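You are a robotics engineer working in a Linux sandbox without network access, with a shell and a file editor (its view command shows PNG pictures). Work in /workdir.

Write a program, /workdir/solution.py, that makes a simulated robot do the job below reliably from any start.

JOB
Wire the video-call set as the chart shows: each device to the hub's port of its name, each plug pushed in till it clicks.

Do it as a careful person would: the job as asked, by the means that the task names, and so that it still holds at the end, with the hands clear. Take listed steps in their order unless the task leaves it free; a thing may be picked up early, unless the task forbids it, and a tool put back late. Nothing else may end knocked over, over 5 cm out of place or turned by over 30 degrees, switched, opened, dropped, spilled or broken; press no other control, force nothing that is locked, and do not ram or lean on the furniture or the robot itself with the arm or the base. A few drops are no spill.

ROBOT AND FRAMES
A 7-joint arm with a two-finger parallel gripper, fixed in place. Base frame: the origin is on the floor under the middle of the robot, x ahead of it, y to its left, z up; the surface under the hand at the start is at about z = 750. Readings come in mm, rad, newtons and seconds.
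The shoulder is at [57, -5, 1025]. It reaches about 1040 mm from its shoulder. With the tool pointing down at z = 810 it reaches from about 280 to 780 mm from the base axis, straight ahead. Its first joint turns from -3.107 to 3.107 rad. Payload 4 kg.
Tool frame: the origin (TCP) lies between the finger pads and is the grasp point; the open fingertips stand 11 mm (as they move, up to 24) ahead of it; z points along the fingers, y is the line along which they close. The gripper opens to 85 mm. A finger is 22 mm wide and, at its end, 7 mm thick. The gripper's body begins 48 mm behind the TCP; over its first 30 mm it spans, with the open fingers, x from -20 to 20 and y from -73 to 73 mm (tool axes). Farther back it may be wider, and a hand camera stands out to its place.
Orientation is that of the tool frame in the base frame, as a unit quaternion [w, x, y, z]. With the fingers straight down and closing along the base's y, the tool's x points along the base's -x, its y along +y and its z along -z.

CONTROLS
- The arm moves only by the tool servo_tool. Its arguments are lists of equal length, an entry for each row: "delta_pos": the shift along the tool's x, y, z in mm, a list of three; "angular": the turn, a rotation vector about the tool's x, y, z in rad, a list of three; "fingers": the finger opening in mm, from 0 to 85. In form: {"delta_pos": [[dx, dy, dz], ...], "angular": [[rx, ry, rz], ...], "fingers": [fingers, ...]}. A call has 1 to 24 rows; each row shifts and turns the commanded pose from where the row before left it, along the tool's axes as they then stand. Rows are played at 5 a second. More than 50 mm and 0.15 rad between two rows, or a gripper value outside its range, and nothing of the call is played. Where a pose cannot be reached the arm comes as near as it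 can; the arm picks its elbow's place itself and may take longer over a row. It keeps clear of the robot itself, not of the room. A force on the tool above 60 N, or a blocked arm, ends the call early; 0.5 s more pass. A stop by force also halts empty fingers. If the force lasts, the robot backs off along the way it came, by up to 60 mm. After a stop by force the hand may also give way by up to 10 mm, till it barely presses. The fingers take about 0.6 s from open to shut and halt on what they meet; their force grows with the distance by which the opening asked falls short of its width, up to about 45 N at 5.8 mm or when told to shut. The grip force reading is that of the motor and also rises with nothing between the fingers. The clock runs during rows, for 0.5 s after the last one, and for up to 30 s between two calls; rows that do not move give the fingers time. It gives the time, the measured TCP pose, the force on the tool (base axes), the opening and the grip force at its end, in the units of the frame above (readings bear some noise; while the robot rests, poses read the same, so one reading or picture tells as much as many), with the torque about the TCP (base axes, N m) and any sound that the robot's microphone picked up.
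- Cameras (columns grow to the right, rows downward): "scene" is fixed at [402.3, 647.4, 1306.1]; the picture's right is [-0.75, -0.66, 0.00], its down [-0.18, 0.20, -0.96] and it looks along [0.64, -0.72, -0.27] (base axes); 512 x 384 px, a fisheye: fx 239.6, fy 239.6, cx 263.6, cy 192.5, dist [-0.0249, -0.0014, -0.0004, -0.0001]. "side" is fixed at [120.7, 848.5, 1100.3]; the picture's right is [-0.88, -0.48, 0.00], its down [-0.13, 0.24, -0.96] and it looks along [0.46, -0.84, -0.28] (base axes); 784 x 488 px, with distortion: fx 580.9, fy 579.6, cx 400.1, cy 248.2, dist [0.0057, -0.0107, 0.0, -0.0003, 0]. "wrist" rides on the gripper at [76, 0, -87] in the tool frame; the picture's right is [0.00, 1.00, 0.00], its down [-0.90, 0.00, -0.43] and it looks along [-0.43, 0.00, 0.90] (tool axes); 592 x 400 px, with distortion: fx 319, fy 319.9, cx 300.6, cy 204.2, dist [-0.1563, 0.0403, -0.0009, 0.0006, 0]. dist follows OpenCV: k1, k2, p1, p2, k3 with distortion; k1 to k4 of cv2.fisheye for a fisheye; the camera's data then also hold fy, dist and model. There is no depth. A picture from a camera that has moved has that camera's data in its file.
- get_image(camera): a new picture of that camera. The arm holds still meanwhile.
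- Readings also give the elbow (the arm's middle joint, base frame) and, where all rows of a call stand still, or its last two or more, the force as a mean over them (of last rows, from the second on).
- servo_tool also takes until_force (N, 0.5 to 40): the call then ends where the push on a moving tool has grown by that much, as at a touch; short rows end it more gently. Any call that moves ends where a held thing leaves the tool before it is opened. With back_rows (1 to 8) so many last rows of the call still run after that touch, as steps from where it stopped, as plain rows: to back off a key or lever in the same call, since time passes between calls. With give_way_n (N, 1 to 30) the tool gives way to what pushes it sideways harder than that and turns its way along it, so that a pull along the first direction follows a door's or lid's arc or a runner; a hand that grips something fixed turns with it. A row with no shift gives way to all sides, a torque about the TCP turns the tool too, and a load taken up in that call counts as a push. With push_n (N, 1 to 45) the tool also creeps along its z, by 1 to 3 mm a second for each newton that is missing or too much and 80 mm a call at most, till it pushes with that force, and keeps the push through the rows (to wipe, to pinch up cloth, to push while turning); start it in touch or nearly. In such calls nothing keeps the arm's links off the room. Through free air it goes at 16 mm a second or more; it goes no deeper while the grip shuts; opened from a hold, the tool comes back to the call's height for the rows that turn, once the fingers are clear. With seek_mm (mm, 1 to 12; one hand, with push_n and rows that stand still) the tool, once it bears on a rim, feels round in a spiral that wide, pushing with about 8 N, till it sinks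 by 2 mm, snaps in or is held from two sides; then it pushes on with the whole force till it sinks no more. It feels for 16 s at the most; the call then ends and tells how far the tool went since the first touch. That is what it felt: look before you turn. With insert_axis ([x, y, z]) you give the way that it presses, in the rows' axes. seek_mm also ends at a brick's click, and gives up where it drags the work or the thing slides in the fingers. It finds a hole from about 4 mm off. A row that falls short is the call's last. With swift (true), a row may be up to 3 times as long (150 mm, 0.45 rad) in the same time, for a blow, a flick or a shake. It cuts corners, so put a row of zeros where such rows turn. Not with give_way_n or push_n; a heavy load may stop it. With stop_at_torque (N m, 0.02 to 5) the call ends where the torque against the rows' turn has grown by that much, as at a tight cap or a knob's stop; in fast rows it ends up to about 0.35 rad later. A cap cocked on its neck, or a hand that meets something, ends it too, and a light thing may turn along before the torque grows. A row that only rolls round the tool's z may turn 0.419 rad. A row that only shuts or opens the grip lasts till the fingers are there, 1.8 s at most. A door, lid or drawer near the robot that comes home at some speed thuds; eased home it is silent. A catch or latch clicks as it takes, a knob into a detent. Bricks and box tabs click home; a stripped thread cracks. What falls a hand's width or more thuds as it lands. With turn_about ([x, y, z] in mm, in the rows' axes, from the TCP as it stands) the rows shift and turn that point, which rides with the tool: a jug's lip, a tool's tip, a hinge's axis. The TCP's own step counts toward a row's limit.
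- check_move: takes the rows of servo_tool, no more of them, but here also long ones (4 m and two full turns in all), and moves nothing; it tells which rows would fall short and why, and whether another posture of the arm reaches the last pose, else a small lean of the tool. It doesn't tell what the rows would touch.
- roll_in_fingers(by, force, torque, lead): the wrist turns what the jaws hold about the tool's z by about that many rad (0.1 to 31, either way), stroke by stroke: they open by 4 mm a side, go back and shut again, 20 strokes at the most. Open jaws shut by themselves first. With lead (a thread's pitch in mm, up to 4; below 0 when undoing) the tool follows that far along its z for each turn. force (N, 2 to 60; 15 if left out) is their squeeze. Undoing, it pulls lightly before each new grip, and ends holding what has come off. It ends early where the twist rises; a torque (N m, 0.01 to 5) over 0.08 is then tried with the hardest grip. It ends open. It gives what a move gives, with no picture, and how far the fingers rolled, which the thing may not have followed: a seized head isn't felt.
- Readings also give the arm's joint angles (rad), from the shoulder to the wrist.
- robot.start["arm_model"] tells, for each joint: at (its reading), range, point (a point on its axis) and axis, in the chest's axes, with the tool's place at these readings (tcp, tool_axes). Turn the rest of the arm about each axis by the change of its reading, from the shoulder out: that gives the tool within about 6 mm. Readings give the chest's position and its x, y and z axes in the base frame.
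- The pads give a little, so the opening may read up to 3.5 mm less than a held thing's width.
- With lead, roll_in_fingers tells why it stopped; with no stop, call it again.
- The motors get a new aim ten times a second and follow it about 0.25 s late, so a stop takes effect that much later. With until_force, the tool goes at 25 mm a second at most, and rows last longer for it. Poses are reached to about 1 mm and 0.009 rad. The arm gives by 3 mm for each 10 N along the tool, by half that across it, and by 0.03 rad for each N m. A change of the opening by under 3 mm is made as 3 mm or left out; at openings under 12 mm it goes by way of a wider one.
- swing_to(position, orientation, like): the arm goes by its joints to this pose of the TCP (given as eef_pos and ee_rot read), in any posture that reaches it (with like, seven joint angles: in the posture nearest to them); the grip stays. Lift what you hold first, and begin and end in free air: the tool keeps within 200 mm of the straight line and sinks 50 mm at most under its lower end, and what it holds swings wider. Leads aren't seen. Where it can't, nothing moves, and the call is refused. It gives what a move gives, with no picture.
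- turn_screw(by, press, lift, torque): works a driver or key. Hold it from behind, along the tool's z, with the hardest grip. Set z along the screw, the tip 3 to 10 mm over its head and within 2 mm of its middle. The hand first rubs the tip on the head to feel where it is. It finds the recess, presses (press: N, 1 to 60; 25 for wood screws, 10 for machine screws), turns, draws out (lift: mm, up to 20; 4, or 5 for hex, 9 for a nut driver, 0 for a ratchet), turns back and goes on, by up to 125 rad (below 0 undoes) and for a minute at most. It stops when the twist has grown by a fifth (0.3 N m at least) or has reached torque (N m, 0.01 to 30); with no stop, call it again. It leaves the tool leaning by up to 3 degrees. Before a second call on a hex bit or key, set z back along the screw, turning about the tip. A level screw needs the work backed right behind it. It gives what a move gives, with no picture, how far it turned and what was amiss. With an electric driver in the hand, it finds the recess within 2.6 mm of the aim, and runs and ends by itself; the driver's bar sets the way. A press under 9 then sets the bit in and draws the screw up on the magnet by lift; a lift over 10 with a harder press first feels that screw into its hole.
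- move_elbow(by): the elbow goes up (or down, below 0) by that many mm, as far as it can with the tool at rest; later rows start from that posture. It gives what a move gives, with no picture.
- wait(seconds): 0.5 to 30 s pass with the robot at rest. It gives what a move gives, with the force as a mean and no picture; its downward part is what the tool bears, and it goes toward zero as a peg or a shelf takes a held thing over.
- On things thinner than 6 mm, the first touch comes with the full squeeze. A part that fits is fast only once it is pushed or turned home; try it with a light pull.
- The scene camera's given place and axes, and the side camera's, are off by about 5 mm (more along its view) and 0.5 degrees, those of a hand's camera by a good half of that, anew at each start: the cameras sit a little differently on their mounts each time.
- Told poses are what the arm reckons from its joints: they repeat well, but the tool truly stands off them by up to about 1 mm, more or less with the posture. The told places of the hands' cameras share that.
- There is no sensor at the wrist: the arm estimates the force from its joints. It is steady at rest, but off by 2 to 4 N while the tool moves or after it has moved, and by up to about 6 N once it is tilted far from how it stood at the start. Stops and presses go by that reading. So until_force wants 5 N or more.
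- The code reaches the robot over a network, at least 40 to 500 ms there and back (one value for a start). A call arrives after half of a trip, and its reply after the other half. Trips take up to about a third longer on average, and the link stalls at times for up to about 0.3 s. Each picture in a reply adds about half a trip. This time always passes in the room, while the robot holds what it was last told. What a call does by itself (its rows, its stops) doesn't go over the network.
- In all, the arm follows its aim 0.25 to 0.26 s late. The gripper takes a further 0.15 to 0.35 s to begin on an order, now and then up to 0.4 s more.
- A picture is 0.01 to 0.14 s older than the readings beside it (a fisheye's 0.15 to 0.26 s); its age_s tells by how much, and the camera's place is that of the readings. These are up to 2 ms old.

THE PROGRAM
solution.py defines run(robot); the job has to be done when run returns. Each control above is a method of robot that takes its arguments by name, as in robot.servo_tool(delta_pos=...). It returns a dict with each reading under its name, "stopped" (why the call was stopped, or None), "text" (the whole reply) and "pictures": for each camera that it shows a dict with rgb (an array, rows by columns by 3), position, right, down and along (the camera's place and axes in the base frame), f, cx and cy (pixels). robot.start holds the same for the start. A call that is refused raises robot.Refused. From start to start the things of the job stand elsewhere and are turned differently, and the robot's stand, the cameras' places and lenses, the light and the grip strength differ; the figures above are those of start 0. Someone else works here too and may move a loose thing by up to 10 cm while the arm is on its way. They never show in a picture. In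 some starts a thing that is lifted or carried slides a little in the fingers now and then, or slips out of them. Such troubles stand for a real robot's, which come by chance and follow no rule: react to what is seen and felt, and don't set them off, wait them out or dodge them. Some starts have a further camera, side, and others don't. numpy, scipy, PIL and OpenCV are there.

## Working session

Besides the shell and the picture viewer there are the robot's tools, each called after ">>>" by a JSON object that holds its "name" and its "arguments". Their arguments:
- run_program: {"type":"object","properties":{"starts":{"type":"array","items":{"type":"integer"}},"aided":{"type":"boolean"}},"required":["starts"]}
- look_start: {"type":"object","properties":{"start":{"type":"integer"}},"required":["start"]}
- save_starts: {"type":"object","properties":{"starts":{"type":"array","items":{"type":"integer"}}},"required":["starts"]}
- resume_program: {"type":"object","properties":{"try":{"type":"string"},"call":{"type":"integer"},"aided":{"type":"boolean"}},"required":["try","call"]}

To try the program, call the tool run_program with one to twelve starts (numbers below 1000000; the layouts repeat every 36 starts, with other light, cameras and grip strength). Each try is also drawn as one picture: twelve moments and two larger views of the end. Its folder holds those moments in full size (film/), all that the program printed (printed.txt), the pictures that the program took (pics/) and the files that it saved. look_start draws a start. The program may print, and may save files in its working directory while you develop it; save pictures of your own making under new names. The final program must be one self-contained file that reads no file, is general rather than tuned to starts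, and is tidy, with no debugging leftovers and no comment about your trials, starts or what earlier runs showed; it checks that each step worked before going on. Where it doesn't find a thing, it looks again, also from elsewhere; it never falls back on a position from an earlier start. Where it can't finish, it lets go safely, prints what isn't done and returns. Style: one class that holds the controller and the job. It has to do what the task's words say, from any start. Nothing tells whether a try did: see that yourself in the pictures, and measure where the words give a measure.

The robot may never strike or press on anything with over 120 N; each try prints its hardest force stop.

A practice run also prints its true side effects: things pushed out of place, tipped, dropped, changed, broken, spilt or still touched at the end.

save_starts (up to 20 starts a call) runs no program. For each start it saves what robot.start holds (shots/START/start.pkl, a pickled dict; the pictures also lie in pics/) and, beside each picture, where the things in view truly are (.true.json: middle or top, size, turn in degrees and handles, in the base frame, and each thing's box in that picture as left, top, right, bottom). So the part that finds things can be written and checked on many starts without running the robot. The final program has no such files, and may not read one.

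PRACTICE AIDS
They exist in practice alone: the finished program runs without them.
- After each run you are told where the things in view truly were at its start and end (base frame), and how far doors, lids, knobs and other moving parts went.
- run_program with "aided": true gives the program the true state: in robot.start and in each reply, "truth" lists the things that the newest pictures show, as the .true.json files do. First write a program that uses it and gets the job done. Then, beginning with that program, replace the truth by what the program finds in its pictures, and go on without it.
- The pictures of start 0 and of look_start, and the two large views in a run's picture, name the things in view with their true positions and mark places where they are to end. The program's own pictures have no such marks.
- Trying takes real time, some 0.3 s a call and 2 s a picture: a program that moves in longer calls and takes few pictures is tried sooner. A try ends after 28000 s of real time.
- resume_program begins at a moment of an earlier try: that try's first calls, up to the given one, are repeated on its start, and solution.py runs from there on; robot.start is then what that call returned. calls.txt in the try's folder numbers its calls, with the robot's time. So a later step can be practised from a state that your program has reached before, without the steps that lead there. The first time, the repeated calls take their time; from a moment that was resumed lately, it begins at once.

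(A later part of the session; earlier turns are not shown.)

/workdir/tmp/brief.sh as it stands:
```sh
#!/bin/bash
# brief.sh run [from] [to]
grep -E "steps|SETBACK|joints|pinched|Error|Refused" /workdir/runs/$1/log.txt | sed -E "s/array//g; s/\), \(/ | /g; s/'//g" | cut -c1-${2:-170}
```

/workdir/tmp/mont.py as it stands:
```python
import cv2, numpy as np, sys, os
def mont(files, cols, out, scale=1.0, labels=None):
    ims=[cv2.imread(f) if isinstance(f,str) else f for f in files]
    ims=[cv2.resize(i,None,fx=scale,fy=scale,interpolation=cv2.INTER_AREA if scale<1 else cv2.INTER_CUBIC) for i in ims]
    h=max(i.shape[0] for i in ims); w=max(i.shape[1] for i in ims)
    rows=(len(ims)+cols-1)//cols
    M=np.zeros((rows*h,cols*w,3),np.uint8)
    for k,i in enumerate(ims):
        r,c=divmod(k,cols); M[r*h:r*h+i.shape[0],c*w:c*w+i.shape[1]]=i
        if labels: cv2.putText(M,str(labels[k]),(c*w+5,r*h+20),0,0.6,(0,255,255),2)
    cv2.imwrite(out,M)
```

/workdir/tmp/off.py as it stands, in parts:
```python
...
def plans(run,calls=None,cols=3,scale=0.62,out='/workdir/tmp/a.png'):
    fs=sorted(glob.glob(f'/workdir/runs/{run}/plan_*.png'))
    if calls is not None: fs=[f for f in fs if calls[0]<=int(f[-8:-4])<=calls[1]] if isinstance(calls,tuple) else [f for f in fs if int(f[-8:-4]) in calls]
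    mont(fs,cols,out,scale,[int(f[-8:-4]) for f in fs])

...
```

View /workdir/tmp/a.png

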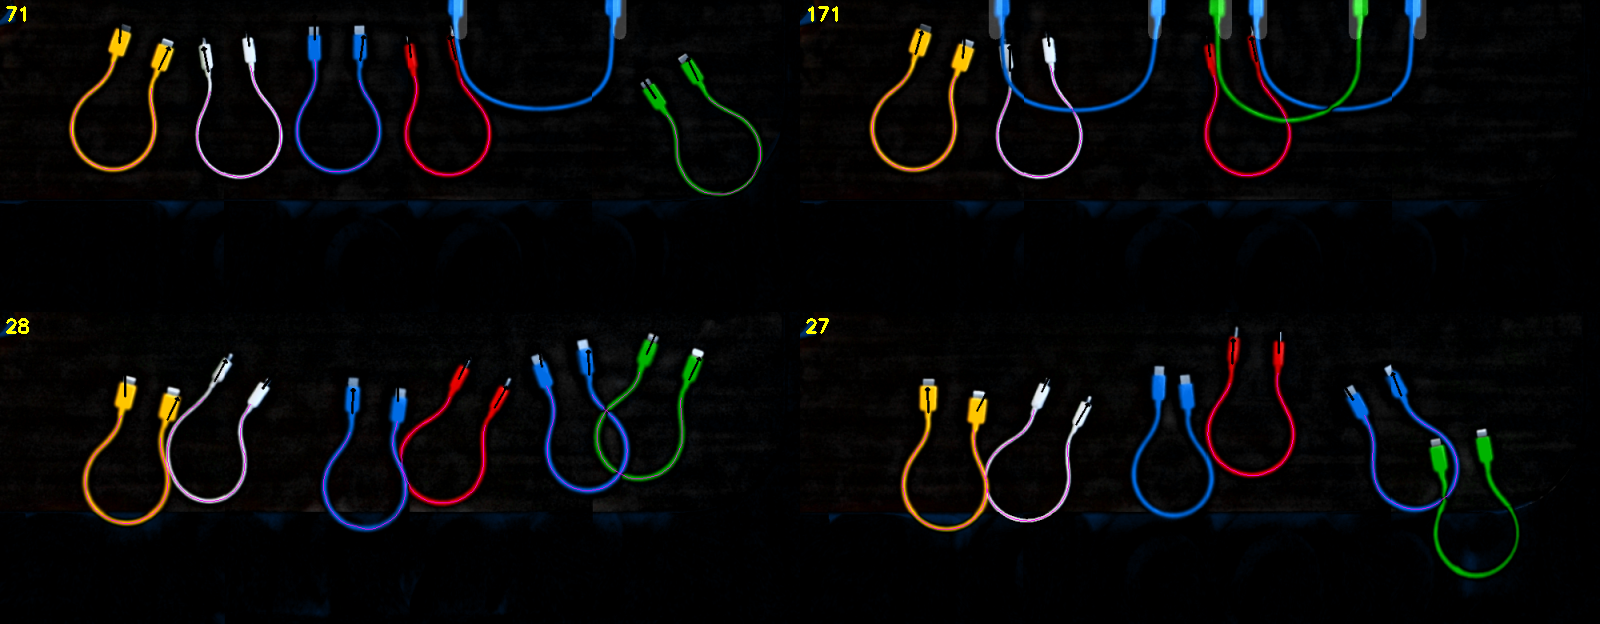

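>>> {"name": "run_program", "arguments": {"starts": [4,10,11,12,13,14,15,16,17,18,19,20]}}

```text
start 4: the program ran to its end; ended at 963 s after 571 calls; force stops 0; side effects: none; picture: runs/024_start4/film.png
truly, at the start (base frame, mm): red lead middle [374.0, 141.0, 753.0]; red plug middle [478.0, 138.0, 756.0], turned -107.0 degrees; red plug middle [461.0, 85.0, 756.0], turned -107.0 degrees; blue lead middle [394.0, 251.0, 753.0]; blue plug middle [496.0, 241.0, 756.0], turned -112.0 degrees; blue plug middle [476.0, 188.0, 756.0], turned -112.0 degrees; yellow lead middle [396.0, 396.0, 754.0]; yellow plug middle [454.0, 479.0, 755.0], turned -53.0 degrees; yellow plug middle [490.0, 435.0, 755.0], turned -51.0 degrees; green lead middle [367.0, -237.0, 752.0]; green plug middle [442.0, -169.0, 755.0], turned -64.0 degrees; green plug middle [467.0, -220.0, 755.0], turned -64.0 degrees; blue lead middle [413.0, -27.0, 753.0]; blue plug middle [500.0, 28.0, 756.0], turned -74.0 degrees; blue plug middle [516.0, -26.0, 756.0], turned -74.0 degrees; white lead middle [394.0, 378.0, 753.0]
truly, at the end (base frame, mm): red lead middle [465.0, 379.0, 769.0]; red plug middle [549.0, 495.0, 786.0], turned -90.0 degrees; red plug middle [549.0, 260.0, 786.0], turned -91.0 degrees; blue lead middle [459.0, 314.0, 766.0]; blue plug middle [549.0, 414.0, 786.0], turned -89.0 degrees; blue plug middle [548.0, 216.0, 786.0], turned -91.0 degrees; yellow lead middle [457.0, 254.0, 803.0]; yellow plug middle [546.0, 172.0, 785.0], turned 89.0 degrees; yellow plug middle [547.0, 335.0, 786.0], turned 91.0 degrees; green lead middle [454.0, 47.0, 768.0]; green plug middle [546.0, 127.0, 787.0], turned -89.0 degrees; green plug middle [546.0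, -35.0, 787.0], turned -91.0 degrees; blue lead middle [458.0, -15.0, 766.0]; blue plug middle [547.0, 83.0, 786.0], turned -89.0 degrees; blue plug middle [548.0, -115.0, 786.0], turned -91.0 degrees; white lead middle [464.0, -79.0, 773.0]
All six leads are wired.
home 12 rounds 34 setbacks 9

start 10: the program ran to its end; ended at 596 s after 371 calls; force stops 0; side effects: none; picture: runs/024_start10/film.png
truly, at the start (base frame, mm): red lead middle [447.0, 147.0, 754.0]; red plug middle [548.0, 175.0, 756.0], turned -90.0 degrees; red plug middle [546.0, 119.0, 756.0], turned -90.0 degrees; blue lead middle [464.0, 258.0, 753.0]; blue plug middle [550.0, 315.0, 756.0], turned -72.0 degrees; blue plug middle [567.0, 261.0, 756.0], turned -72.0 degrees; yellow lead middle [423.0, 531.0, 754.0]; yellow plug middle [509.0, 586.0, 755.0], turned -72.0 degrees; yellow plug middle [525.0, 532.0, 756.0], turned -75.0 degrees; green lead middle [436.0, -143.0, 752.0]; green plug middle [537.0, -131.0, 755.0], turned -99.0 degrees; green plug middle [527.0, -186.0, 755.0], turned -99.0 degrees; blue lead middle [405.0, 70.0, 753.0]; blue plug middle [506.0, 46.0, 756.0], turned -119.0 degrees; blue plug middle [479.0, -3.0, 756.0], turned -119.0 degrees; white lead middle [469.0, 485.0, 753.0]
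truly, at the end (base frame, mm): red lead middle [515.0, 428.0, 773.0]; red plug middle [599.0, 545.0, 786.0], turned -90.0 degrees; red plug middle [599.0, 310.0, 786.0], turned -91.0 degrees; blue lead middle [509.0, 364.0, 766.0]; blue plug middle [598.0, 464.0, 786.0], turned -89.0 degrees; blue plug middle [598.0, 266.0, 786.0], turned -91.0 degrees; yellow lead middle [504.0, 304.0, 767.0]; yellow plug middle [596.0, 385.0, 787.0], turned -89.0 degrees; yellow plug middle [596.0, 223.0, 785.0], turned -93.0 degrees; green lead middle [503.0, 94.0, 767.0]; green plug middle [595.0, 176.0, 786.0], turned -85.0 degrees; green plug middle [596.0, 15.0, 786.0], turned -92.0 degrees; blue lead middle [509.0, 34.0, 766.0]; blue plug middle [598.0, 134.0, 786.0], turned -89.0 degrees; blue plug middle [598.0, -65.0, 786.0], turned -91.0 degrees; white lead middle [514.0, -28.0, 772.0]
All six leads are wired.
home 12 rounds 19 setbacks 0

start 11: the program ran to its end; ended at 647 s after 394 calls; force stops 0; side effects: none; picture: runs/024_start11/film.png
truly, at the start (base frame, mm): red lead middle [420.0, 146.0, 754.0]; red plug middle [513.0, 174.0, 756.0], turned -91.0 degrees; red plug middle [528.0, 108.0, 756.0], turned -98.0 degrees; blue lead middle [454.0, 257.0, 753.0]; blue plug middle [559.0, 274.0, 756.0], turned -93.0 degrees; blue plug middle [545.0, 221.0, 756.0], turned -95.0 degrees; yellow lead middle [459.0, 518.0, 752.0]; yellow plug middle [534.0, 586.0, 755.0], turned -64.0 degrees; yellow plug middle [559.0, 535.0, 755.0], turned -64.0 degrees; green lead middle [371.0, -113.0, 752.0]; green plug middle [472.0, -107.0, 755.0], turned -103.0 degrees; green plug middle [460.0, -162.0, 755.0], turned -103.0 degrees; blue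 lead middle [384.0, 49.0, 752.0]; blue plug middle [488.0, 51.0, 756.0], turned -105.0 degrees; blue plug middle [473.0, -3.0, 756.0], turned -105.0 degrees; white lead middle [427.0, 382.0, 753.0]
truly, at the end (base frame, mm): red lead middle [515.0, 428.0, 772.0]; red plug middle [599.0, 545.0, 786.0], turned -90.0 degrees; red plug middle [599.0, 310.0, 786.0], turned -91.0 degrees; blue lead middle [509.0, 365.0, 766.0]; blue plug middle [599.0, 465.0, 786.0], turned -89.0 degrees; blue plug middle [598.0, 266.0, 786.0], turned -90.0 degrees; yellow lead middle [504.0, 303.0, 768.0]; yellow plug middle [597.0, 385.0, 786.0], turned -90.0 degrees; yellow plug middle [596.0, 222.0, 787.0], turned -91.0 degrees; green lead middle [504.0, 97.0, 768.0]; green plug middle [596.0, 177.0, 787.0], turned -88.0 degrees; green plug middle [596.0, 16.0, 786.0], turned -93.0 degrees; blue lead middle [509.0, 34.0, 766.0]; blue plug middle [598.0, 134.0, 786.0], turned -90.0 degrees; blue plug middle [598.0, -65.0, 786.0], turned -91.0 degrees; white lead middle [514.0, -28.0, 772.0]
All six leads are wired.
home 12 rounds 21 setbacks 0

start 12: the program ran to its end; ended at 728 s after 437 calls; force stops 0; side effects: none; picture: runs/024_start12/film.png
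truly, at the start (base frame, mm): red lead middle [374.0, -15.0, 753.0]; red plug middle [478.0, -16.0, 756.0], turned -106.0 degrees; red plug middle [462.0, -70.0, 756.0], turned -106.0 degrees; blue lead middle [390.0, 139.0, 754.0]; blue plug middle [490.0, 116.0, 756.0], turned -118.0 degrees; blue plug middle [464.0, 67.0, 756.0], turned -118.0 degrees; yellow lead middle [317.0, 309.0, 752.0]; yellow plug middle [407.0, 357.0, 755.0], turned -78.0 degrees; yellow plug middle [418.0, 302.0, 755.0], turned -78.0 degrees; green lead middle [416.0, -340.0, 752.0]; green plug middle [506.0, -289.0, 755.0], turned -71.0 degrees; green plug middle [516.0, -343.0, 755.0], turned -78.0 degrees; blue lead middle [323.0, -260.0, 752.0]; blue plug middle [411.0, -176.0, 756.0], turned -53.0 degrees; blue plug middle [421.0, -271.0, 756.0], turned -75.0 degrees; white lead middle [399.0, 228.0, 753.0]
truly, at the end (base frame, mm): red lead middle [464.0, 229.0, 773.0]; red plug middle [548.0, 345.0, 786.0], turned -90.0 degrees; red plug middle [549.0, 110.0, 786.0], turned -92.0 degrees; blue lead middle [459.0, 165.0, 768.0]; blue plug middle [548.0, 264.0, 786.0], turned -88.0 degrees; blue plug middle [548.0, 66.0, 786.0], turned -91.0 degrees; yellow lead middle [454.0, 103.0, 768.0]; yellow plug middle [547.0, 185.0, 786.0], turned -90.0 degrees; yellow plug middle [546.0, 22.0, 787.0], turned -91.0 degrees; green lead middle [454.0, -104.0, 768.0]; green plug middle [545.0, -23.0, 787.0], turned -88.0 degrees; green plug middle [546.0, -185.0, 786.0], turned -92.0 degrees; blue lead middle [459.0, -166.0, 766.0]; blue plug middle [548.0, -66.0, 786.0], turned -90.0 degrees; blue plug middle [548.0, -265.0, 786.0], turned -91.0 degrees; white lead middle [465.0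, -228.0, 772.0]
All six leads are wired.
home 12 rounds 21 setbacks 0

start 13: the program ran to its end; ended at 628 s after 370 calls; force stops 0; side effects: none; picture: runs/024_start13/film.png
truly, at the start (base frame, mm): red lead middle [387.0, -18.0, 753.0]; red plug middle [491.0, -16.0, 756.0], turned -105.0 degrees; red plug middle [476.0, -70.0, 756.0], turned -105.0 degrees; blue lead middle [384.0, 120.0, 753.0]; blue plug middle [485.0, 98.0, 756.0], turned -118.0 degrees; blue plug middle [459.0, 49.0, 756.0], turned -118.0 degrees; yellow lead middle [416.0, 354.0, 752.0]; yellow plug middle [516.0, 369.0, 755.0], turned -98.0 degrees; yellow plug middle [509.0, 313.0, 755.0], turned -98.0 degrees; green lead middle [392.0, -398.0, 752.0]; green plug middle [480.0, -348.0, 755.0], turned -76.0 degrees; green plug middle [493.0, -402.0, 755.0], turned -76.0 degrees; blue lead middle [386.0, -148.0, 753.0]; blue plug middle [487.0, -171.0, 756.0], turned -119.0 degrees; blue plug middle [460.0, -220.0, 756.0], turned -118.0 degrees; white lead middle [302.0, 201.0, 750.0]
truly, at the end (base frame, mm): red lead middle [465.0, 227.0, 772.0]; red plug middle [548.0, 345.0, 786.0], turned -90.0 degrees; red plug middle [549.0, 110.0, 786.0], turned -90.0 degrees; blue lead middle [459.0, 165.0, 766.0]; blue plug middle [548.0, 264.0, 786.0], turned -89.0 degrees; blue plug middle [548.0, 66.0, 786.0], turned -91.0 degrees; yellow lead middle [454.0, 102.0, 769.0]; yellow plug middle [546.0, 184.0, 786.0], turned -89.0 degrees; yellow plug middle [546.0, 22.0, 787.0], turned -91.0 degrees; green lead middle [454.0, -103.0, 768.0]; green plug middle [546.0, -23.0, 787.0], turned -89.0 degrees; green plug middle [546.0, -185.0, 786.0],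 turned -92.0 degrees; blue lead middle [459.0, -166.0, 766.0]; blue plug middle [548.0, -67.0, 786.0], turned -89.0 degrees; blue plug middle [548.0, -265.0, 786.0], turned -91.0 degrees; white lead middle [464.0, -229.0, 772.0]
All six leads are wired.
home 12 rounds 19 setbacks 0

start 14: the program ran to its end; ended at 658 s after 421 calls; force stops 0; side effects: none; picture: runs/024_start14/film.png
truly, at the start (base frame, mm): red lead middle [502.0, -133.0, 753.0]; red plug middle [599.0, -93.0, 756.0], turned -84.0 degrees; red plug middle [605.0, -149.0, 756.0], turned -84.0 degrees; blue lead middle [484.0, 14.0, 753.0]; blue plug middle [563.0, 80.0, 756.0], turned -66.0 degrees; blue plug middle [586.0, 29.0, 756.0], turned -66.0 degrees; yellow lead middle [478.0, 300.0, 752.0]; yellow plug middle [569.0, 344.0, 755.0], turned -80.0 degrees; yellow plug middle [579.0, 289.0, 755.0], turned -80.0 degrees; green lead middle [520.0, -259.0, 754.0]; green plug middle [616.0, -291.0, 755.0], turned -125.0 degrees; green plug middle [584.0, -337.0, 755.0], turned -125.0 degrees; blue lead middle [480.0, -173.0, 755.0]; blue plug middle [575.0, -209.0, 757.0], turned -127.0 degrees; blue plug middle [545.0, -255.0, 756.0], turned -127.0 degrees; white lead middle [433.0, 198.0, 752.0]
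truly, at the end (base frame, mm): red lead middle [564.0, 228.0, 772.0]; red plug middle [649.0, 345.0, 786.0], turned -90.0 degrees; red plug middle [649.0, 110.0, 786.0], turned -91.0 degrees; blue lead middle [559.0, 165.0, 766.0]; blue plug middle [648.0, 265.0, 786.0], turned -89.0 degrees; blue plug middle [648.0, 67.0, 786.0], turned -91.0 degrees; yellow lead middle [554.0, 103.0, 768.0]; yellow plug middle [646.0, 185.0, 786.0], turned -89.0 degrees; yellow plug middle [646.0, 22.0, 787.0], turned -91.0 degrees; green lead middle [554.0, -101.0, 769.0]; green plug middle [646.0, -22.0, 787.0], turned -91.0 degrees; green plug middle [646.0, -184.0, 786.0], turned -92.0 degrees; blue lead middle [559.0, -166.0, 766.0]; blue plug middle [648.0, -66.0, 786.0], turned -89.0 degrees; blue plug middle [648.0, -264.0, 786.0], turned -92.0 degrees; white lead middle [564.0, -228.0, 772.0]
All six leads are wired.
home 12 rounds 21 setbacks 0

start 15: the program ran to its end; ended at 927 s after 477 calls; force stops 0; side effects: none; picture: runs/024_start15/film.png
truly, at the start (base frame, mm): red lead middle [393.0, -51.0, 752.0]; red plug middle [488.0, -7.0, 756.0], turned -81.0 degrees; red plug middle [496.0, -62.0, 756.0], turned -81.0 degrees; blue lead middle [460.0, 104.0, 753.0]; blue plug middle [560.0, 130.0, 756.0], turned -91.0 degrees; blue plug middle [559.0, 74.0, 756.0], turned -91.0 degrees; yellow lead middle [428.0, 402.0, 752.0]; yellow plug middle [529.0, 398.0, 755.0], turned -109.0 degrees; yellow plug middle [511.0, 345.0, 755.0], turned -109.0 degrees; green lead middle [345.0, -290.0, 750.0]; green plug middle [446.0, -303.0, 755.0], turned -110.0 degrees; green plug middle [424.0, -354.0, 755.0], turned -114.0 degrees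; blue lead middle [436.0, -228.0, 753.0]; blue plug middle [536.0, -204.0, 756.0], turned -92.0 degrees; blue plug middle [534.0, -260.0, 756.0], turned -92.0 degrees; white lead middle [345.0, 165.0, 749.0]
truly, at the end (base frame, mm): red lead middle [515.0, 228.0, 772.0]; red plug middle [598.0, 345.0, 786.0], turned -90.0 degrees; red plug middle [599.0, 110.0, 786.0], turned -91.0 degrees; blue lead middle [509.0, 167.0, 766.0]; blue plug middle [599.0, 265.0, 786.0], turned -89.0 degrees; blue plug middle [598.0, 66.0, 786.0], turned -92.0 degrees; yellow lead middle [504.0, 103.0, 767.0]; yellow plug middle [596.0, 184.0, 786.0], turned -88.0 degrees; yellow plug middle [596.0, 22.0, 786.0], turned -90.0 degrees; green lead middle [504.0, -104.0, 768.0]; green plug middle [595.0, -23.0, 787.0], turned -88.0 degrees; green plug middle [596.0, -185.0, 786.0], turned -92.0 degrees; blue lead middle [509.0, -166.0, 766.0]; blue plug middle [598.0, -66.0, 786.0], turned -90.0 degrees; blue plug middle [598.0, -265.0, 786.0], turned -91.0 degrees; white lead middle [514.0, -228.0, 773.0]
All six leads are wired.
home 12 rounds 23 setbacks 1

start 16: the program ran to its end; ended at 550 s after 357 calls; force stops 0; side effects: none; picture: runs/024_start16/film.png
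truly, at the start (base frame, mm): red lead middle [434.0, -2.0, 753.0]; red plug middle [536.0, 18.0, 756.0], turned -95.0 degrees; red plug middle [531.0, -38.0, 756.0], turned -95.0 degrees; blue lead middle [456.0, 141.0, 753.0]; blue plug middle [552.0, 179.0, 756.0], turned -84.0 degrees; blue plug middle [558.0, 123.0, 756.0], turned -84.0 degrees; yellow lead middle [452.0, 417.0, 752.0]; yellow plug middle [541.0, 465.0, 755.0], turned -77.0 degrees; yellow plug middle [553.0, 410.0, 755.0], turned -77.0 degrees; green lead middle [468.0, -334.0, 752.0]; green plug middle [567.0, -312.0, 755.0], turned -94.0 degrees; green plug middle [563.0, -368.0, 755.0], turned -93.0 degrees; blue lead middle [444.0, -151.0, 753.0]; blue plug middle [530.0, -94.0, 756.0], turned -72.0 degrees; blue plug middle [547.0, -148.0, 756.0], turned -72.0 degrees; white lead middle [455.0, 258.0, 753.0]
truly, at the end (base frame, mm): red lead middle [515.0, 278.0, 772.0]; red plug middle [599.0, 395.0, 786.0], turned -90.0 degrees; red plug middle [599.0, 160.0, 786.0], turned -91.0 degrees; blue lead middle [509.0, 215.0, 766.0]; blue plug middle [598.0, 314.0, 786.0], turned -89.0 degrees; blue plug middle [598.0, 116.0, 786.0], turned -91.0 degrees; yellow lead middle [504.0, 152.0, 768.0]; yellow plug middle [596.0, 234.0, 786.0], turned -88.0 degrees; yellow plug middle [596.0, 72.0, 787.0], turned -91.0 degrees; green lead middle [504.0, -53.0, 769.0]; green plug middle [596.0, 28.0, 786.0], turned -89.0 degrees; green plug middle [596.0, -135.0, 787.0], turned -91.0 degrees; blue lead middle [509.0, -116.0, 766.0]; blue plug middle [598.0, -16.0, 786.0], turned -89.0 degrees; blue plug middle [598.0, -215.0, 786.0], turned -91.0 degrees; white lead middle [515.0, -179.0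, 772.0]
All six leads are wired.
home 12 rounds 18 setbacks 0

start 17: the program ran to its end; ended at 670 s after 402 calls; force stops 0; side effects: none; picture: runs/024_start17/film.png
truly, at the start (base frame, mm): red lead middle [360.0, 2.0, 752.0]; red plug middle [442.0, 65.0, 756.0], turned -68.0 degrees; red plug middle [463.0, 13.0, 756.0], turned -68.0 degrees; blue lead middle [388.0, 183.0, 753.0]; blue plug middle [491.0, 171.0, 756.0], turned -112.0 degrees; blue plug middle [470.0, 119.0, 756.0], turned -112.0 degrees; yellow lead middle [307.0, 436.0, 751.0]; yellow plug middle [396.0, 484.0, 755.0], turned -77.0 degrees; yellow plug middle [408.0, 430.0, 755.0], turned -77.0 degrees; green lead middle [411.0, -282.0, 752.0]; green plug middle [509.0, -256.0, 755.0], turned -92.0 degrees; green plug middle [507.0, -312.0, 755.0], turned -92.0 degrees; blue lead middle [318.0, -57.0, 754.0]; blue plug middle [421.0, -52.0, 757.0], turned -101.0 degrees; blue plug middle [409.0, -107.0, 756.0], turned -103.0 degrees; white lead middle [384.0, 340.0, 753.0]
truly, at the end (base frame, mm): red lead middle [464.0, 328.0, 771.0]; red plug middle [548.0, 445.0, 786.0], turned -90.0 degrees; red plug middle [548.0, 210.0, 786.0], turned -90.0 degrees; blue lead middle [459.0, 265.0, 766.0]; blue plug middle [548.0, 365.0, 786.0], turned -89.0 degrees; blue plug middle [548.0, 166.0, 786.0], turned -91.0 degrees; yellow lead middle [454.0, 203.0, 767.0]; yellow plug middle [546.0, 285.0, 786.0], turned -89.0 degrees; yellow plug middle [546.0, 123.0, 787.0], turned -91.0 degrees; green lead middle [454.0, -4.0, 769.0]; green plug middle [546.0, 78.0, 786.0], turned -89.0 degrees; green plug middle [546.0, -85.0, 786.0], turned -91.0 degrees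; blue lead middle [459.0, -65.0, 766.0]; blue plug middle [548.0, 34.0, 786.0], turned -90.0 degrees; blue plug middle [548.0, -165.0, 786.0], turned -90.0 degrees; white lead middle [464.0, -127.0, 771.0]
All six leads are wired.
home 12 rounds 21 setbacks 0

start 18: the program ran to its end; ended at 769 s after 445 calls; force stops 0; side effects: none; picture: runs/024_start18/film.png
truly, at the start (base frame, mm): red lead middle [350.0, -66.0, 752.0]; red plug middle [438.0, -11.0, 756.0], turned -74.0 degrees; red plug middle [453.0, -65.0, 756.0], turned -74.0 degrees; blue lead middle [367.0, 78.0, 753.0]; blue plug middle [466.0, 108.0, 756.0], turned -89.0 degrees; blue plug middle [467.0, 52.0, 756.0], turned -89.0 degrees; yellow lead middle [305.0, 345.0, 751.0]; yellow plug middle [401.0, 378.0, 755.0], turned -87.0 degrees; yellow plug middle [404.0, 322.0, 755.0], turned -87.0 degrees; green lead middle [321.0, -313.0, 752.0]; green plug middle [420.0, -292.0, 755.0], turned -94.0 degrees; green plug middle [416.0, -348.0, 755.0], turned -94.0 degrees; blue lead middle [370.0, -191.0, 753.0]; blue plug middle [473.0, -183.0, 756.0], turned -101.0 degrees; blue plug middle [462.0, -238.0, 756.0], turned -101.0 degrees; white lead middle [345.0, 200.0, 752.0]
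truly, at the end (base frame, mm): red lead middle [464.0, 228.0, 773.0]; red plug middle [549.0, 345.0, 786.0], turned -90.0 degrees; red plug middle [548.0, 110.0, 786.0], turned -91.0 degrees; blue lead middle [459.0, 165.0, 766.0]; blue plug middle [548.0, 264.0, 786.0], turned -88.0 degrees; blue plug middle [548.0, 66.0, 786.0], turned -92.0 degrees; yellow lead middle [454.0, 103.0, 769.0]; yellow plug middle [546.0, 184.0, 786.0], turned -88.0 degrees; yellow plug middle [546.0, 22.0, 787.0], turned -91.0 degrees; green lead middle [454.0, -103.0, 768.0]; green plug middle [545.0, -23.0, 787.0], turned -89.0 degrees; green plug middle [546.0, -184.0, 786.0], turned -92.0 degrees; blue lead middle [459.0, -165.0, 766.0]; blue plug middle [548.0, -66.0, 786.0], turned -90.0 degrees; blue plug middle [548.0, -265.0, 786.0], turned -91.0 degrees; white lead middle [464.0, -228.0, 772.0]
All six leads are wired.
home 12 rounds 22 setbacks 1

start 19: the program ran to its end; ended at 661 s after 381 calls; force stops 0; side effects: none; picture: runs/024_start19/film.png
truly, at the start (base frame, mm): red lead middle [355.0, 50.0, 752.0]; red plug middle [451.0, 89.0, 756.0], turned -84.0 degrees; red plug middle [457.0, 33.0, 756.0], turned -84.0 degrees; blue lead middle [363.0, 218.0, 753.0]; blue plug middle [466.0, 209.0, 757.0], turned -111.0 degrees; blue plug middle [446.0, 156.0, 756.0], turned -111.0 degrees; yellow lead middle [379.0, 485.0, 752.0]; yellow plug middle [478.0, 505.0, 755.0], turned -95.0 degrees; yellow plug middle [473.0, 449.0, 755.0], turned -95.0 degrees; green lead middle [366.0, -234.0, 754.0]; green plug middle [464.0, -259.0, 755.0], turned -120.0 degrees; green plug middle [436.0, -307.0, 755.0], turned -120.0 degrees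; blue lead middle [331.0, -153.0, 752.0]; blue plug middle [412.0, -89.0, 756.0], turned -67.0 degrees; blue plug middle [434.0, -141.0, 756.0], turned -67.0 degrees; white lead middle [401.0, 280.0, 754.0]
truly, at the end (base frame, mm): red lead middle [464.0, 328.0, 773.0]; red plug middle [548.0, 445.0, 786.0], turned -90.0 degrees; red plug middle [549.0, 210.0, 786.0], turned -90.0 degrees; blue lead middle [459.0, 265.0, 766.0]; blue plug middle [548.0, 365.0, 786.0], turned -89.0 degrees; blue plug middle [548.0, 167.0, 786.0], turned -91.0 degrees; yellow lead middle [454.0, 203.0, 769.0]; yellow plug middle [546.0, 285.0, 787.0], turned -88.0 degrees; yellow plug middle [546.0, 122.0, 787.0], turned -91.0 degrees; green lead middle [454.0, -3.0, 767.0]; green plug middle [546.0, 78.0, 786.0], turned -89.0 degrees; green plug middle [546.0, -85.0, 786.0], turned -92.0 degrees; blue lead middle [458.0, -64.0, 771.0]; blue plug middle [548.0, 34.0, 786.0], turned -90.0 degrees; blue plug middle [548.0, -165.0, 786.0], turned -90.0 degrees; white lead middle [465.0, -128.0, 767.0]
All six leads are wired.
home 12 rounds 20 setbacks 1

start 20: the program ran to its end; ended at 853 s after 572 calls; force stops 0; side effects: none; picture: runs/024_start20/film.png
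truly, at the start (base frame, mm): red lead middle [534.0, 61.0, 753.0]; red plug middle [633.0, 28.0, 756.0], turned -125.0 degrees; red plug middle [600.0, -18.0, 756.0], turned -123.0 degrees; blue lead middle [533.0, 112.0, 755.0]; blue plug middle [624.0, 143.0, 756.0], turned -87.0 degrees; blue plug middle [639.0, 103.0, 757.0], turned -81.0 degrees; yellow lead middle [525.0, 333.0, 754.0]; yellow plug middle [589.0, 413.0, 755.0], turned -55.0 degrees; yellow plug middle [620.0, 366.0, 755.0], turned -54.0 degrees; green lead middle [541.0, -263.0, 752.0]; green plug middle [638.0, -235.0, 755.0], turned -89.0 degrees; green plug middle [639.0, -291.0, 755.0], turned -89.0 degrees; blue lead middle [519.0, -81.0, 753.0]; blue plug middle [621.0, -89.0, 756.0], turned -110.0 degrees; blue plug middle [602.0, -141.0, 756.0], turned -110.0 degrees; white lead middle [546.0, 264.0, 753.0]
truly, at the end (base frame, mm): red lead middle [615.0, 278.0, 770.0]; red plug middle [698.0, 395.0, 786.0], turned -90.0 degrees; red plug middle [699.0, 160.0, 786.0], turned -91.0 degrees; blue lead middle [610.0, 215.0, 765.0]; blue plug middle [699.0, 315.0, 786.0], turned -89.0 degrees; blue plug middle [698.0, 116.0, 786.0], turned -90.0 degrees; yellow lead middle [624.0, 239.0, 760.0]; yellow plug middle [593.0, 361.0, 758.0], turned -164.0 degrees; yellow plug middle [537.0, 269.0, 755.0], turned -136.0 degrees; green lead middle [604.0, -54.0, 767.0]; green plug middle [696.0, 27.0, 786.0], turned -88.0 degrees; green plug middle [696.0, -134.0, 786.0], turned -92.0 degrees; blue lead middle [609.0, -116.0, 766.0]; blue plug middle [698.0, -16.0, 786.0], turned -89.0 degrees; blue plug middle [698.0, -215.0, 786.0], turned -91.0 degrees; white lead middle [615.0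, -178.0, 771.0]
lution.py", line 1374, in wire
    self.checkpoint(row)
    ~~~~~~~~~~~~~~~^^^^^
  File "solution.py", line 1416, in checkpoint
    raise RuntimeError("too many rounds")
RuntimeError: too many rounds

home 10 rounds 45 setbacks 29
```

```bash
cd /workdir && for s in 4 15 18 19 20; do echo "== $s"; grep -E "SETBACK|STOP" runs/024_start$s/log.txt | cut -c1-200 | head -16; done; tmp/brief.sh 024_start20 150 | grep -v joints | head -50; python3 tmp/stats.py '024_*'
```

```text
== 4
[112 #69]    STOP None eef_pos: [384.0, 390.2, 1026.2] / contact_force: [-0.8, -0.9, -1.3] / finger_gap: 85.2 / grip_force: 0.0 / joint angles: [1.587, 1.328, 2.302, 1.485, 1.796, -2.051, -3.065] / ou
[112 #69] SETBACK the arm was held up on its way
[113 #70]    STOP None eef_pos: [379.2, 387.5, 1045.4] / contact_force: [0.4, -1.8, 0.1] / finger_gap: 85.2 / grip_force: 0.0 / joint angles: [1.597, 1.283, 2.302, 1.459, 1.833, -2.054, -3.061] / out 
[484 #281] SETBACK there is no good way to go on from this view
[552 #320] SETBACK there is no good way to go on from this view
[570 #332] SETBACK the yellow lead isn't where it was
[719 #413] SETBACK the yellow lead isn't where it was
[738 #425] SETBACK the yellow lead isn't where it was
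[762 #438] SETBACK the yellow lead isn't where it was
[781 #450] SETBACK the yellow lead isn't where it was
[852 #489] SETBACK there is no good way to go on from this view
== 15
[647 #334] SETBACK the yellow plug isn't in its port
== 18
[500 #292]    STOP 'stopped in row 1: the held thing left the tool; the commanded pose is now the measured one' eef_pos: [532.6, 21.6, 808.6] / contact_force: [0.0, 2.8, 2.8] / finger_gap: 0.0 / grip_
[505 #296] SETBACK the yellow plug isn't in its port
== 19
[523 #293]    STOP None eef_pos: [383.4, 8.6, 1026.6] / contact_force: [0.3, -0.2, 0.7] / finger_gap: 85.3 / grip_force: 0.0 / joint angles: [-0.588, -0.108, -0.545, 2.04, 3.058, -0.948, -3.06] / out 
[523 #293] SETBACK the arm was held up on its way
[524 #294]    STOP None eef_pos: [381.5, 8.4, 1037.7] / contact_force: [1.2, -0.1, 0.4] / finger_gap: 85.3 / grip_force: 0.1 / joint angles: [-0.59, -0.127, -0.531, 2.018, 3.044, -0.988, -3.042] / out
== 20
[476 #290] SETBACK there is no good way to go on from this view
[488 #300] SETBACK there is no good way to go on from this view
[502 #310] SETBACK there is no good way to go on from this view
[516 #320] SETBACK there is no good way to go on from this view
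[528 #330] SETBACK there is no good way to go on from this view
[542 #340] SETBACK there is no good way to go on from this view
[554 #350] SETBACK there is no good way to go on from this view
[567 #360] SETBACK there is no good way to go on from this view
[580 #370] SETBACK there is no good way to go on from this view
[594 #380] SETBACK there is no good way to go on from this view
[608 #390] SETBACK there is no good way to go on from this view
[621 #400] SETBACK there is no good way to go on from this view
[635 #410] SETBACK there is no good way to go on from this view
[649 #420] SETBACK there is no good way to go on from this view
[662 #430] SETBACK there is no good way to go on from this view
[676 #440] SETBACK there is no good way to go on from this view
[43 #27] steps [(2.5, plug, blue, MIC 2 | 2.5, plug, blue, MIC 2 | 4.0, carry, blue, MIC 2 | 4.5, plug, blue, MIC 1 | 5.5, carry, blue, MIC 1 | 7.1, c
[77 #46] steps [(0.0, plug, blue, MIC 2 | 1.2, tug, blue, MIC 2)] None
[111 #70] steps [(4.2, carry, green, PANEL | 4.4, plug, blue, MIC 1 | 5.5, carry, blue, MIC 1 | 8.1, carry, white, POWER | 10.1, carry, yellow, CAMERA
[123 #75] pinched 3.2 37.7 [ 0.   -0.01  1.32]
[141 #82] steps [(2.5, plug, green, PANEL | 2.6, plug, green, PANEL | 6.2, carry, green, PANEL)] None
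[167 #101] steps [(0.0, plug, green, PANEL | 1.7, tug, green, PANEL)] None
[200 #125] steps [(4.4, plug, blue, MIC 1 | 5.5, carry, blue, MIC 1 | 6.9, carry, white, POWER | 9.8, carry, yellow, CAMERA | 10.1, tug, blue, None | 
[227 #143] steps [(0.0, plug, blue, MIC 1 | 1.3, tug, blue, MIC 1)] None
[262 #167] steps [(6.8, carry, white, POWER | 8.3, carry, red, SPEAKER | 10.3, tug, red, None | 10.7, carry, yellow, CAMERA | 11.6, tug, white, None |
[272 #172] pinched 3.2 38.3 [-1.08  0.67  0.99]
[293 #179] steps [(2.8, plug, white, POWER | 6.1, carry, white, POWER)] None
[319 #197] steps [(1.4, tug, white, POWER)] (3, ([-180., -260.]), 0.5)
[327 #202] pinched 3.2 38.0 [-0.19 -0.91  1.28]
[337 #208] steps [(0.0, plug, white, POWER | 2.8, tug, white, POWER)] None
[385 #234] steps [(6.7, carry, red, SPEAKER | 10.3, tug, yellow, None | 10.4, tug, red, None)] (0.0, ([-175. ,  322.5]), 0.0, True)
[394 #239] pinched 3.2 37.9 [ 0.51 -0.02 -0.11]
[414 #246] steps [(3.4, plug, red, SPEAKER | 8.5, carry, red, SPEAKER)] None
[439 #265] steps [(0.0, plug, red, SPEAKER | 1.4, tug, red, SPEAKER)] None
[476 #290] steps [] []
[476 #290] SETBACK there is no good way to go on from this view
[488 #300] steps [] []
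[488 #300] SETBACK there is no good way to go on from this view
[502 #310] steps [] []
[502 #310] SETBACK there is no good way to go on from this view
[516 #320] steps [] []
[516 #320] SETBACK there is no good way to go on from this view
[528 #330] steps [] []
[528 #330] SETBACK there is no good way to go on from this view
[542 #340] steps [] []
[542 #340] SETBACK there is no good way to go on from this view
[554 #350] steps [] []
[554 #350] SETBACK there is no good way to go on from this view
[567 #360] steps [] []
[567 #360] SETBACK there is no good way to go on from this view
[580 #370] steps [] []
[580 #370] SETBACK there is no good way to go on from this view
[594 #380] steps [] []
[594 #380] SETBACK there is no good way to go on from this view
[608 #390] steps [] []
[608 #390] SETBACK there is no good way to go on from this view
[621 #400] steps [] []
[621 #400] SETBACK there is no good way to go on from this view
[635 #410] steps [] []
[635 #410] SETBACK there is no good way to go on from this view
[649 #420] steps [] []
[649 #420] SETBACK there is no good way to go on from this view
[662 #430] steps [] []
[662 #430] SETBACK there is no good way to go on from this view
[676 #440] steps [] []
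[676 #440] SETBACK there is no good way to go on from this view
blue probes [(1, 44), (2, 1), (3, 3)] force 8 15 29
yellow probes [(1, 21), (3, 3)] force 11 19 37
green probes [(1, 23), (2, 1)] force 7 13 28
white probes [(1, 24)] force 8 14 29
red probes [(1, 24)] force 8 16 25
seats 280 out -2.8 [0.3   4.342] 5.1 share min 0.0 [0.   0.02 0.75 0.75 0.75 0.75]
Counter({'plug': 144, 'carry': 61, 'tug': 22})
[('blue', 2, (0.81, 0.83, -0.095)), ('blue', 3, (0.76, 0.74, 0.01)), ('blue', 3, (0.79, 0.82, -0.08)), ('white', 1, (0.42, 0.51, -0.208)), ('green', 2, (0.78, 0.79, -0.08)), ('blue', 3, (0.85, 0.86, -0.113)), ('yellow', 3, (0.91, 0.91, -0.062)), ('green', 1, (0.78, 0.83, -0.228)), ('yellow', 3, (0.79, 0.8, -0.008)), ('green', 1, (0.75, 0.81, 0.231)), ('white', 1, (0.57, 0.59, -0.218)), ('yellow', 3, (0.84, 0.84, -0.071))]
```

View /workdir/runs/024_start4/film.png

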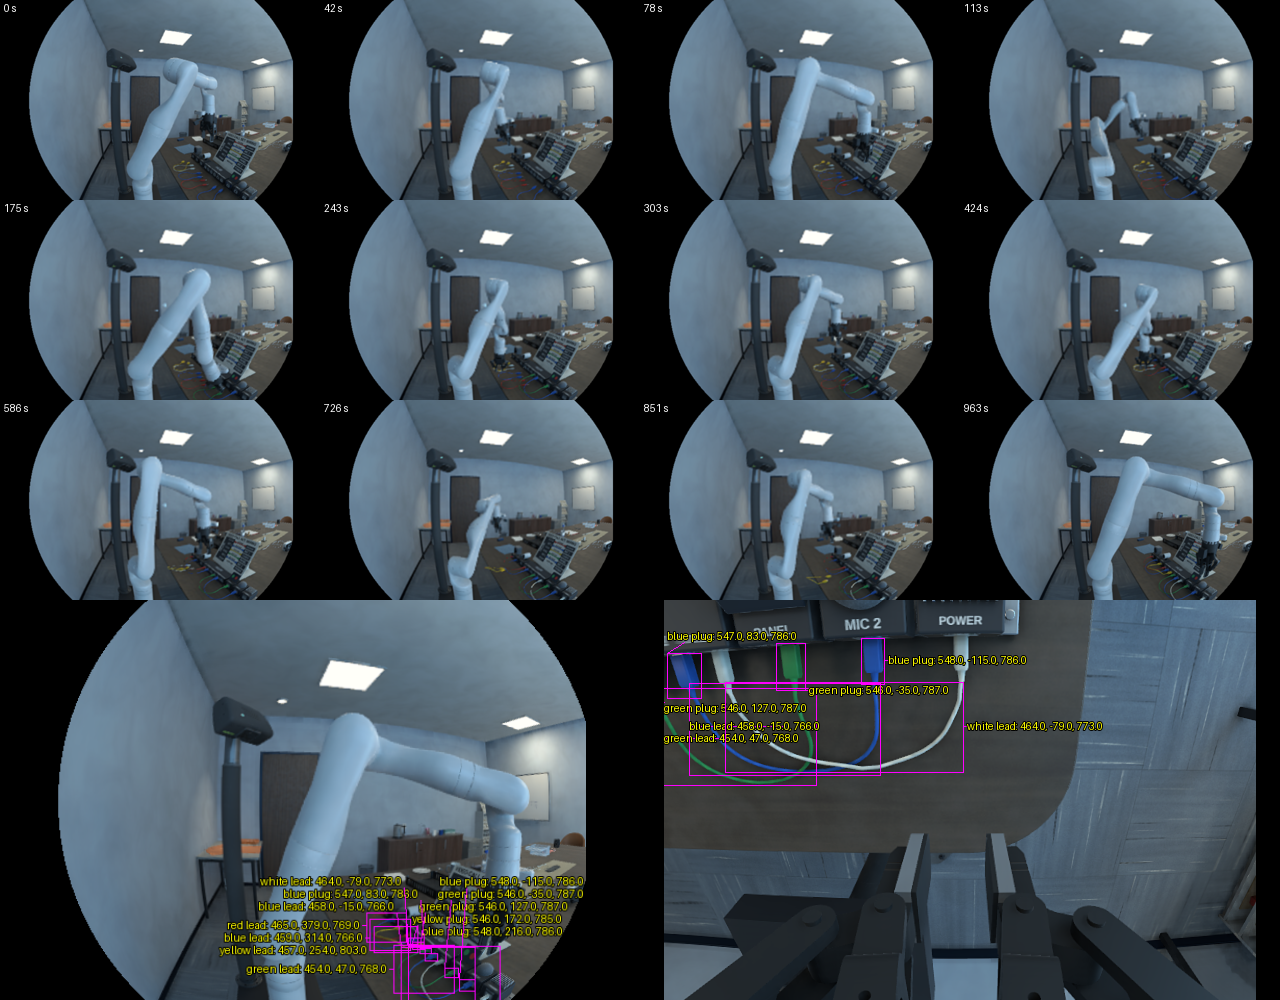

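```bash
cd /workdir && tmp/brief.sh 024_start4 170 | grep -v joints | awk -F'#' '{split($2,a,"]"); if (a[1]>225) print}'; cd tmp; python3 -c "
from off import *
plans('024_start4',(230,560),3,0.6)
plans('024_start20',(20,300),3,0.6,'/workdir/tmp/b.png')"
```

```text
[399 #230] steps [(6.4, tug, red, SPEAKER)] (27, ([-100.,  290.]), 1.1)
[408 #235] pinched 2.0 45.7 [-0.22 -1.62  3.52]
[420 #241] steps [(4.9, tug, red, SPEAKER)] (25, ([-70., 140.]), 0.5)
[429 #246] pinched 2.0 45.2 [ 0.82 -0.05  3.34]
[439 #252] steps [(0.0, plug, red, SPEAKER | 6.0, tug, red, SPEAKER)] None
[484 #281] steps [] []
[484 #281] SETBACK there is no good way to go on from this view
[496 #291] steps [(11.3, tug, yellow, None | 12.6, tug, white, None)] (3, ([-160.,  340.]), 0.0)
[504 #296] pinched 2.8 46.2 [ 0.48 -0.93  2.63]
[522 #308] steps [(6.6, carry, yellow, CAMERA | 6.8, carry, white, POWER | 12.7, tug, white, None | 12.8, tug, yellow, None)] (35.0, ([-152.5,   52.5]), 0.0, True)
[532 #313] pinched 2.4 45.7 [1.52 0.17 2.48]
[552 #320] steps [] []
[552 #320] SETBACK there is no good way to go on from this view
[564 #330] steps [(7.0, carry, yellow, CAMERA | 8.0, carry, white, POWER | 12.3, tug, yellow, None | 13.6, tug, white, None)] (-2.5, ([-175.,   45.]), 0.0, True)
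[570 #332] SETBACK the yellow lead isnt where it was
[589 #343] steps [(7.9, carry, white, POWER | 8.6, carry, yellow, CAMERA | 12.4, tug, yellow, None | 13.5, tug, white, None)] (-15.0, ([-145., -315.]), 0.0, True)
[600 #348] pinched 3.2 45.7 [-0.69  0.86  3.72]
[621 #355] steps [(2.8, plug, white, POWER | 6.3, carry, white, POWER)] None
[648 #374] steps [(1.5, tug, white, POWER)] (3, ([-180., -260.]), 0.5)
[656 #379] pinched 2.8 45.7 [ 0.38 -1.13  2.91]
[665 #385] steps [(0.0, plug, white, POWER | 2.7, tug, white, POWER)] None
[715 #411] steps [(4.7, carry, yellow, CAMERA | 10.5, tug, yellow, None)] (0.0, ([-175.,   45.]), 0.0, True)
[719 #413] SETBACK the yellow lead isnt where it was
[733 #423] steps [(8.1, carry, yellow, CAMERA | 10.5, tug, yellow, None)] (-15.0, ([-167.5,   15. ]), 0.0, True)
[738 #425] SETBACK the yellow lead isnt where it was
[756 #436] steps [(7.8, carry, yellow, CAMERA | 10.5, tug, yellow, None)] (0.0, ([-175.,   45.]), 0.0, True)
[762 #438] SETBACK the yellow lead isnt where it was
[776 #448] steps [(9.3, carry, yellow, CAMERA | 10.5, tug, yellow, None)] (15.0, ([-175.,   60.]), 0.0, True)
[781 #450] SETBACK the yellow lead isnt where it was
[794 #460] steps [(10.5, tug, yellow, None | 10.8, carry, yellow, CAMERA)] (3, ([-190.,  270.]), 0.0)
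[804 #465] pinched 3.2 45.7 [ 0.88 -0.76  2.15]
[822 #477] steps [(11.1, carry, yellow, CAMERA | 12.4, tug, yellow, None)] (-2.5, ([-175.,   45.]), 0.0, True)
[833 #482] pinched 2.0 46.1 [ 1.1  -0.14  1.23]
[852 #489] steps [(18.6, carry, yellow, CAMERA | 19.5, carry, yellow, CAMERA)] (2.5, ([-145. ,   22.5]), 0.0, True)
[852 #489] SETBACK there is no good way to go on from this view
[864 #499] steps [(5.0, plug, yellow, CAMERA | 11.7, tug, yellow, None | 13.6, carry, yellow, CAMERA)] None
[893 #519] steps [(0.0, plug, yellow, CAMERA | 1.3, tug, yellow, CAMERA)] None
```

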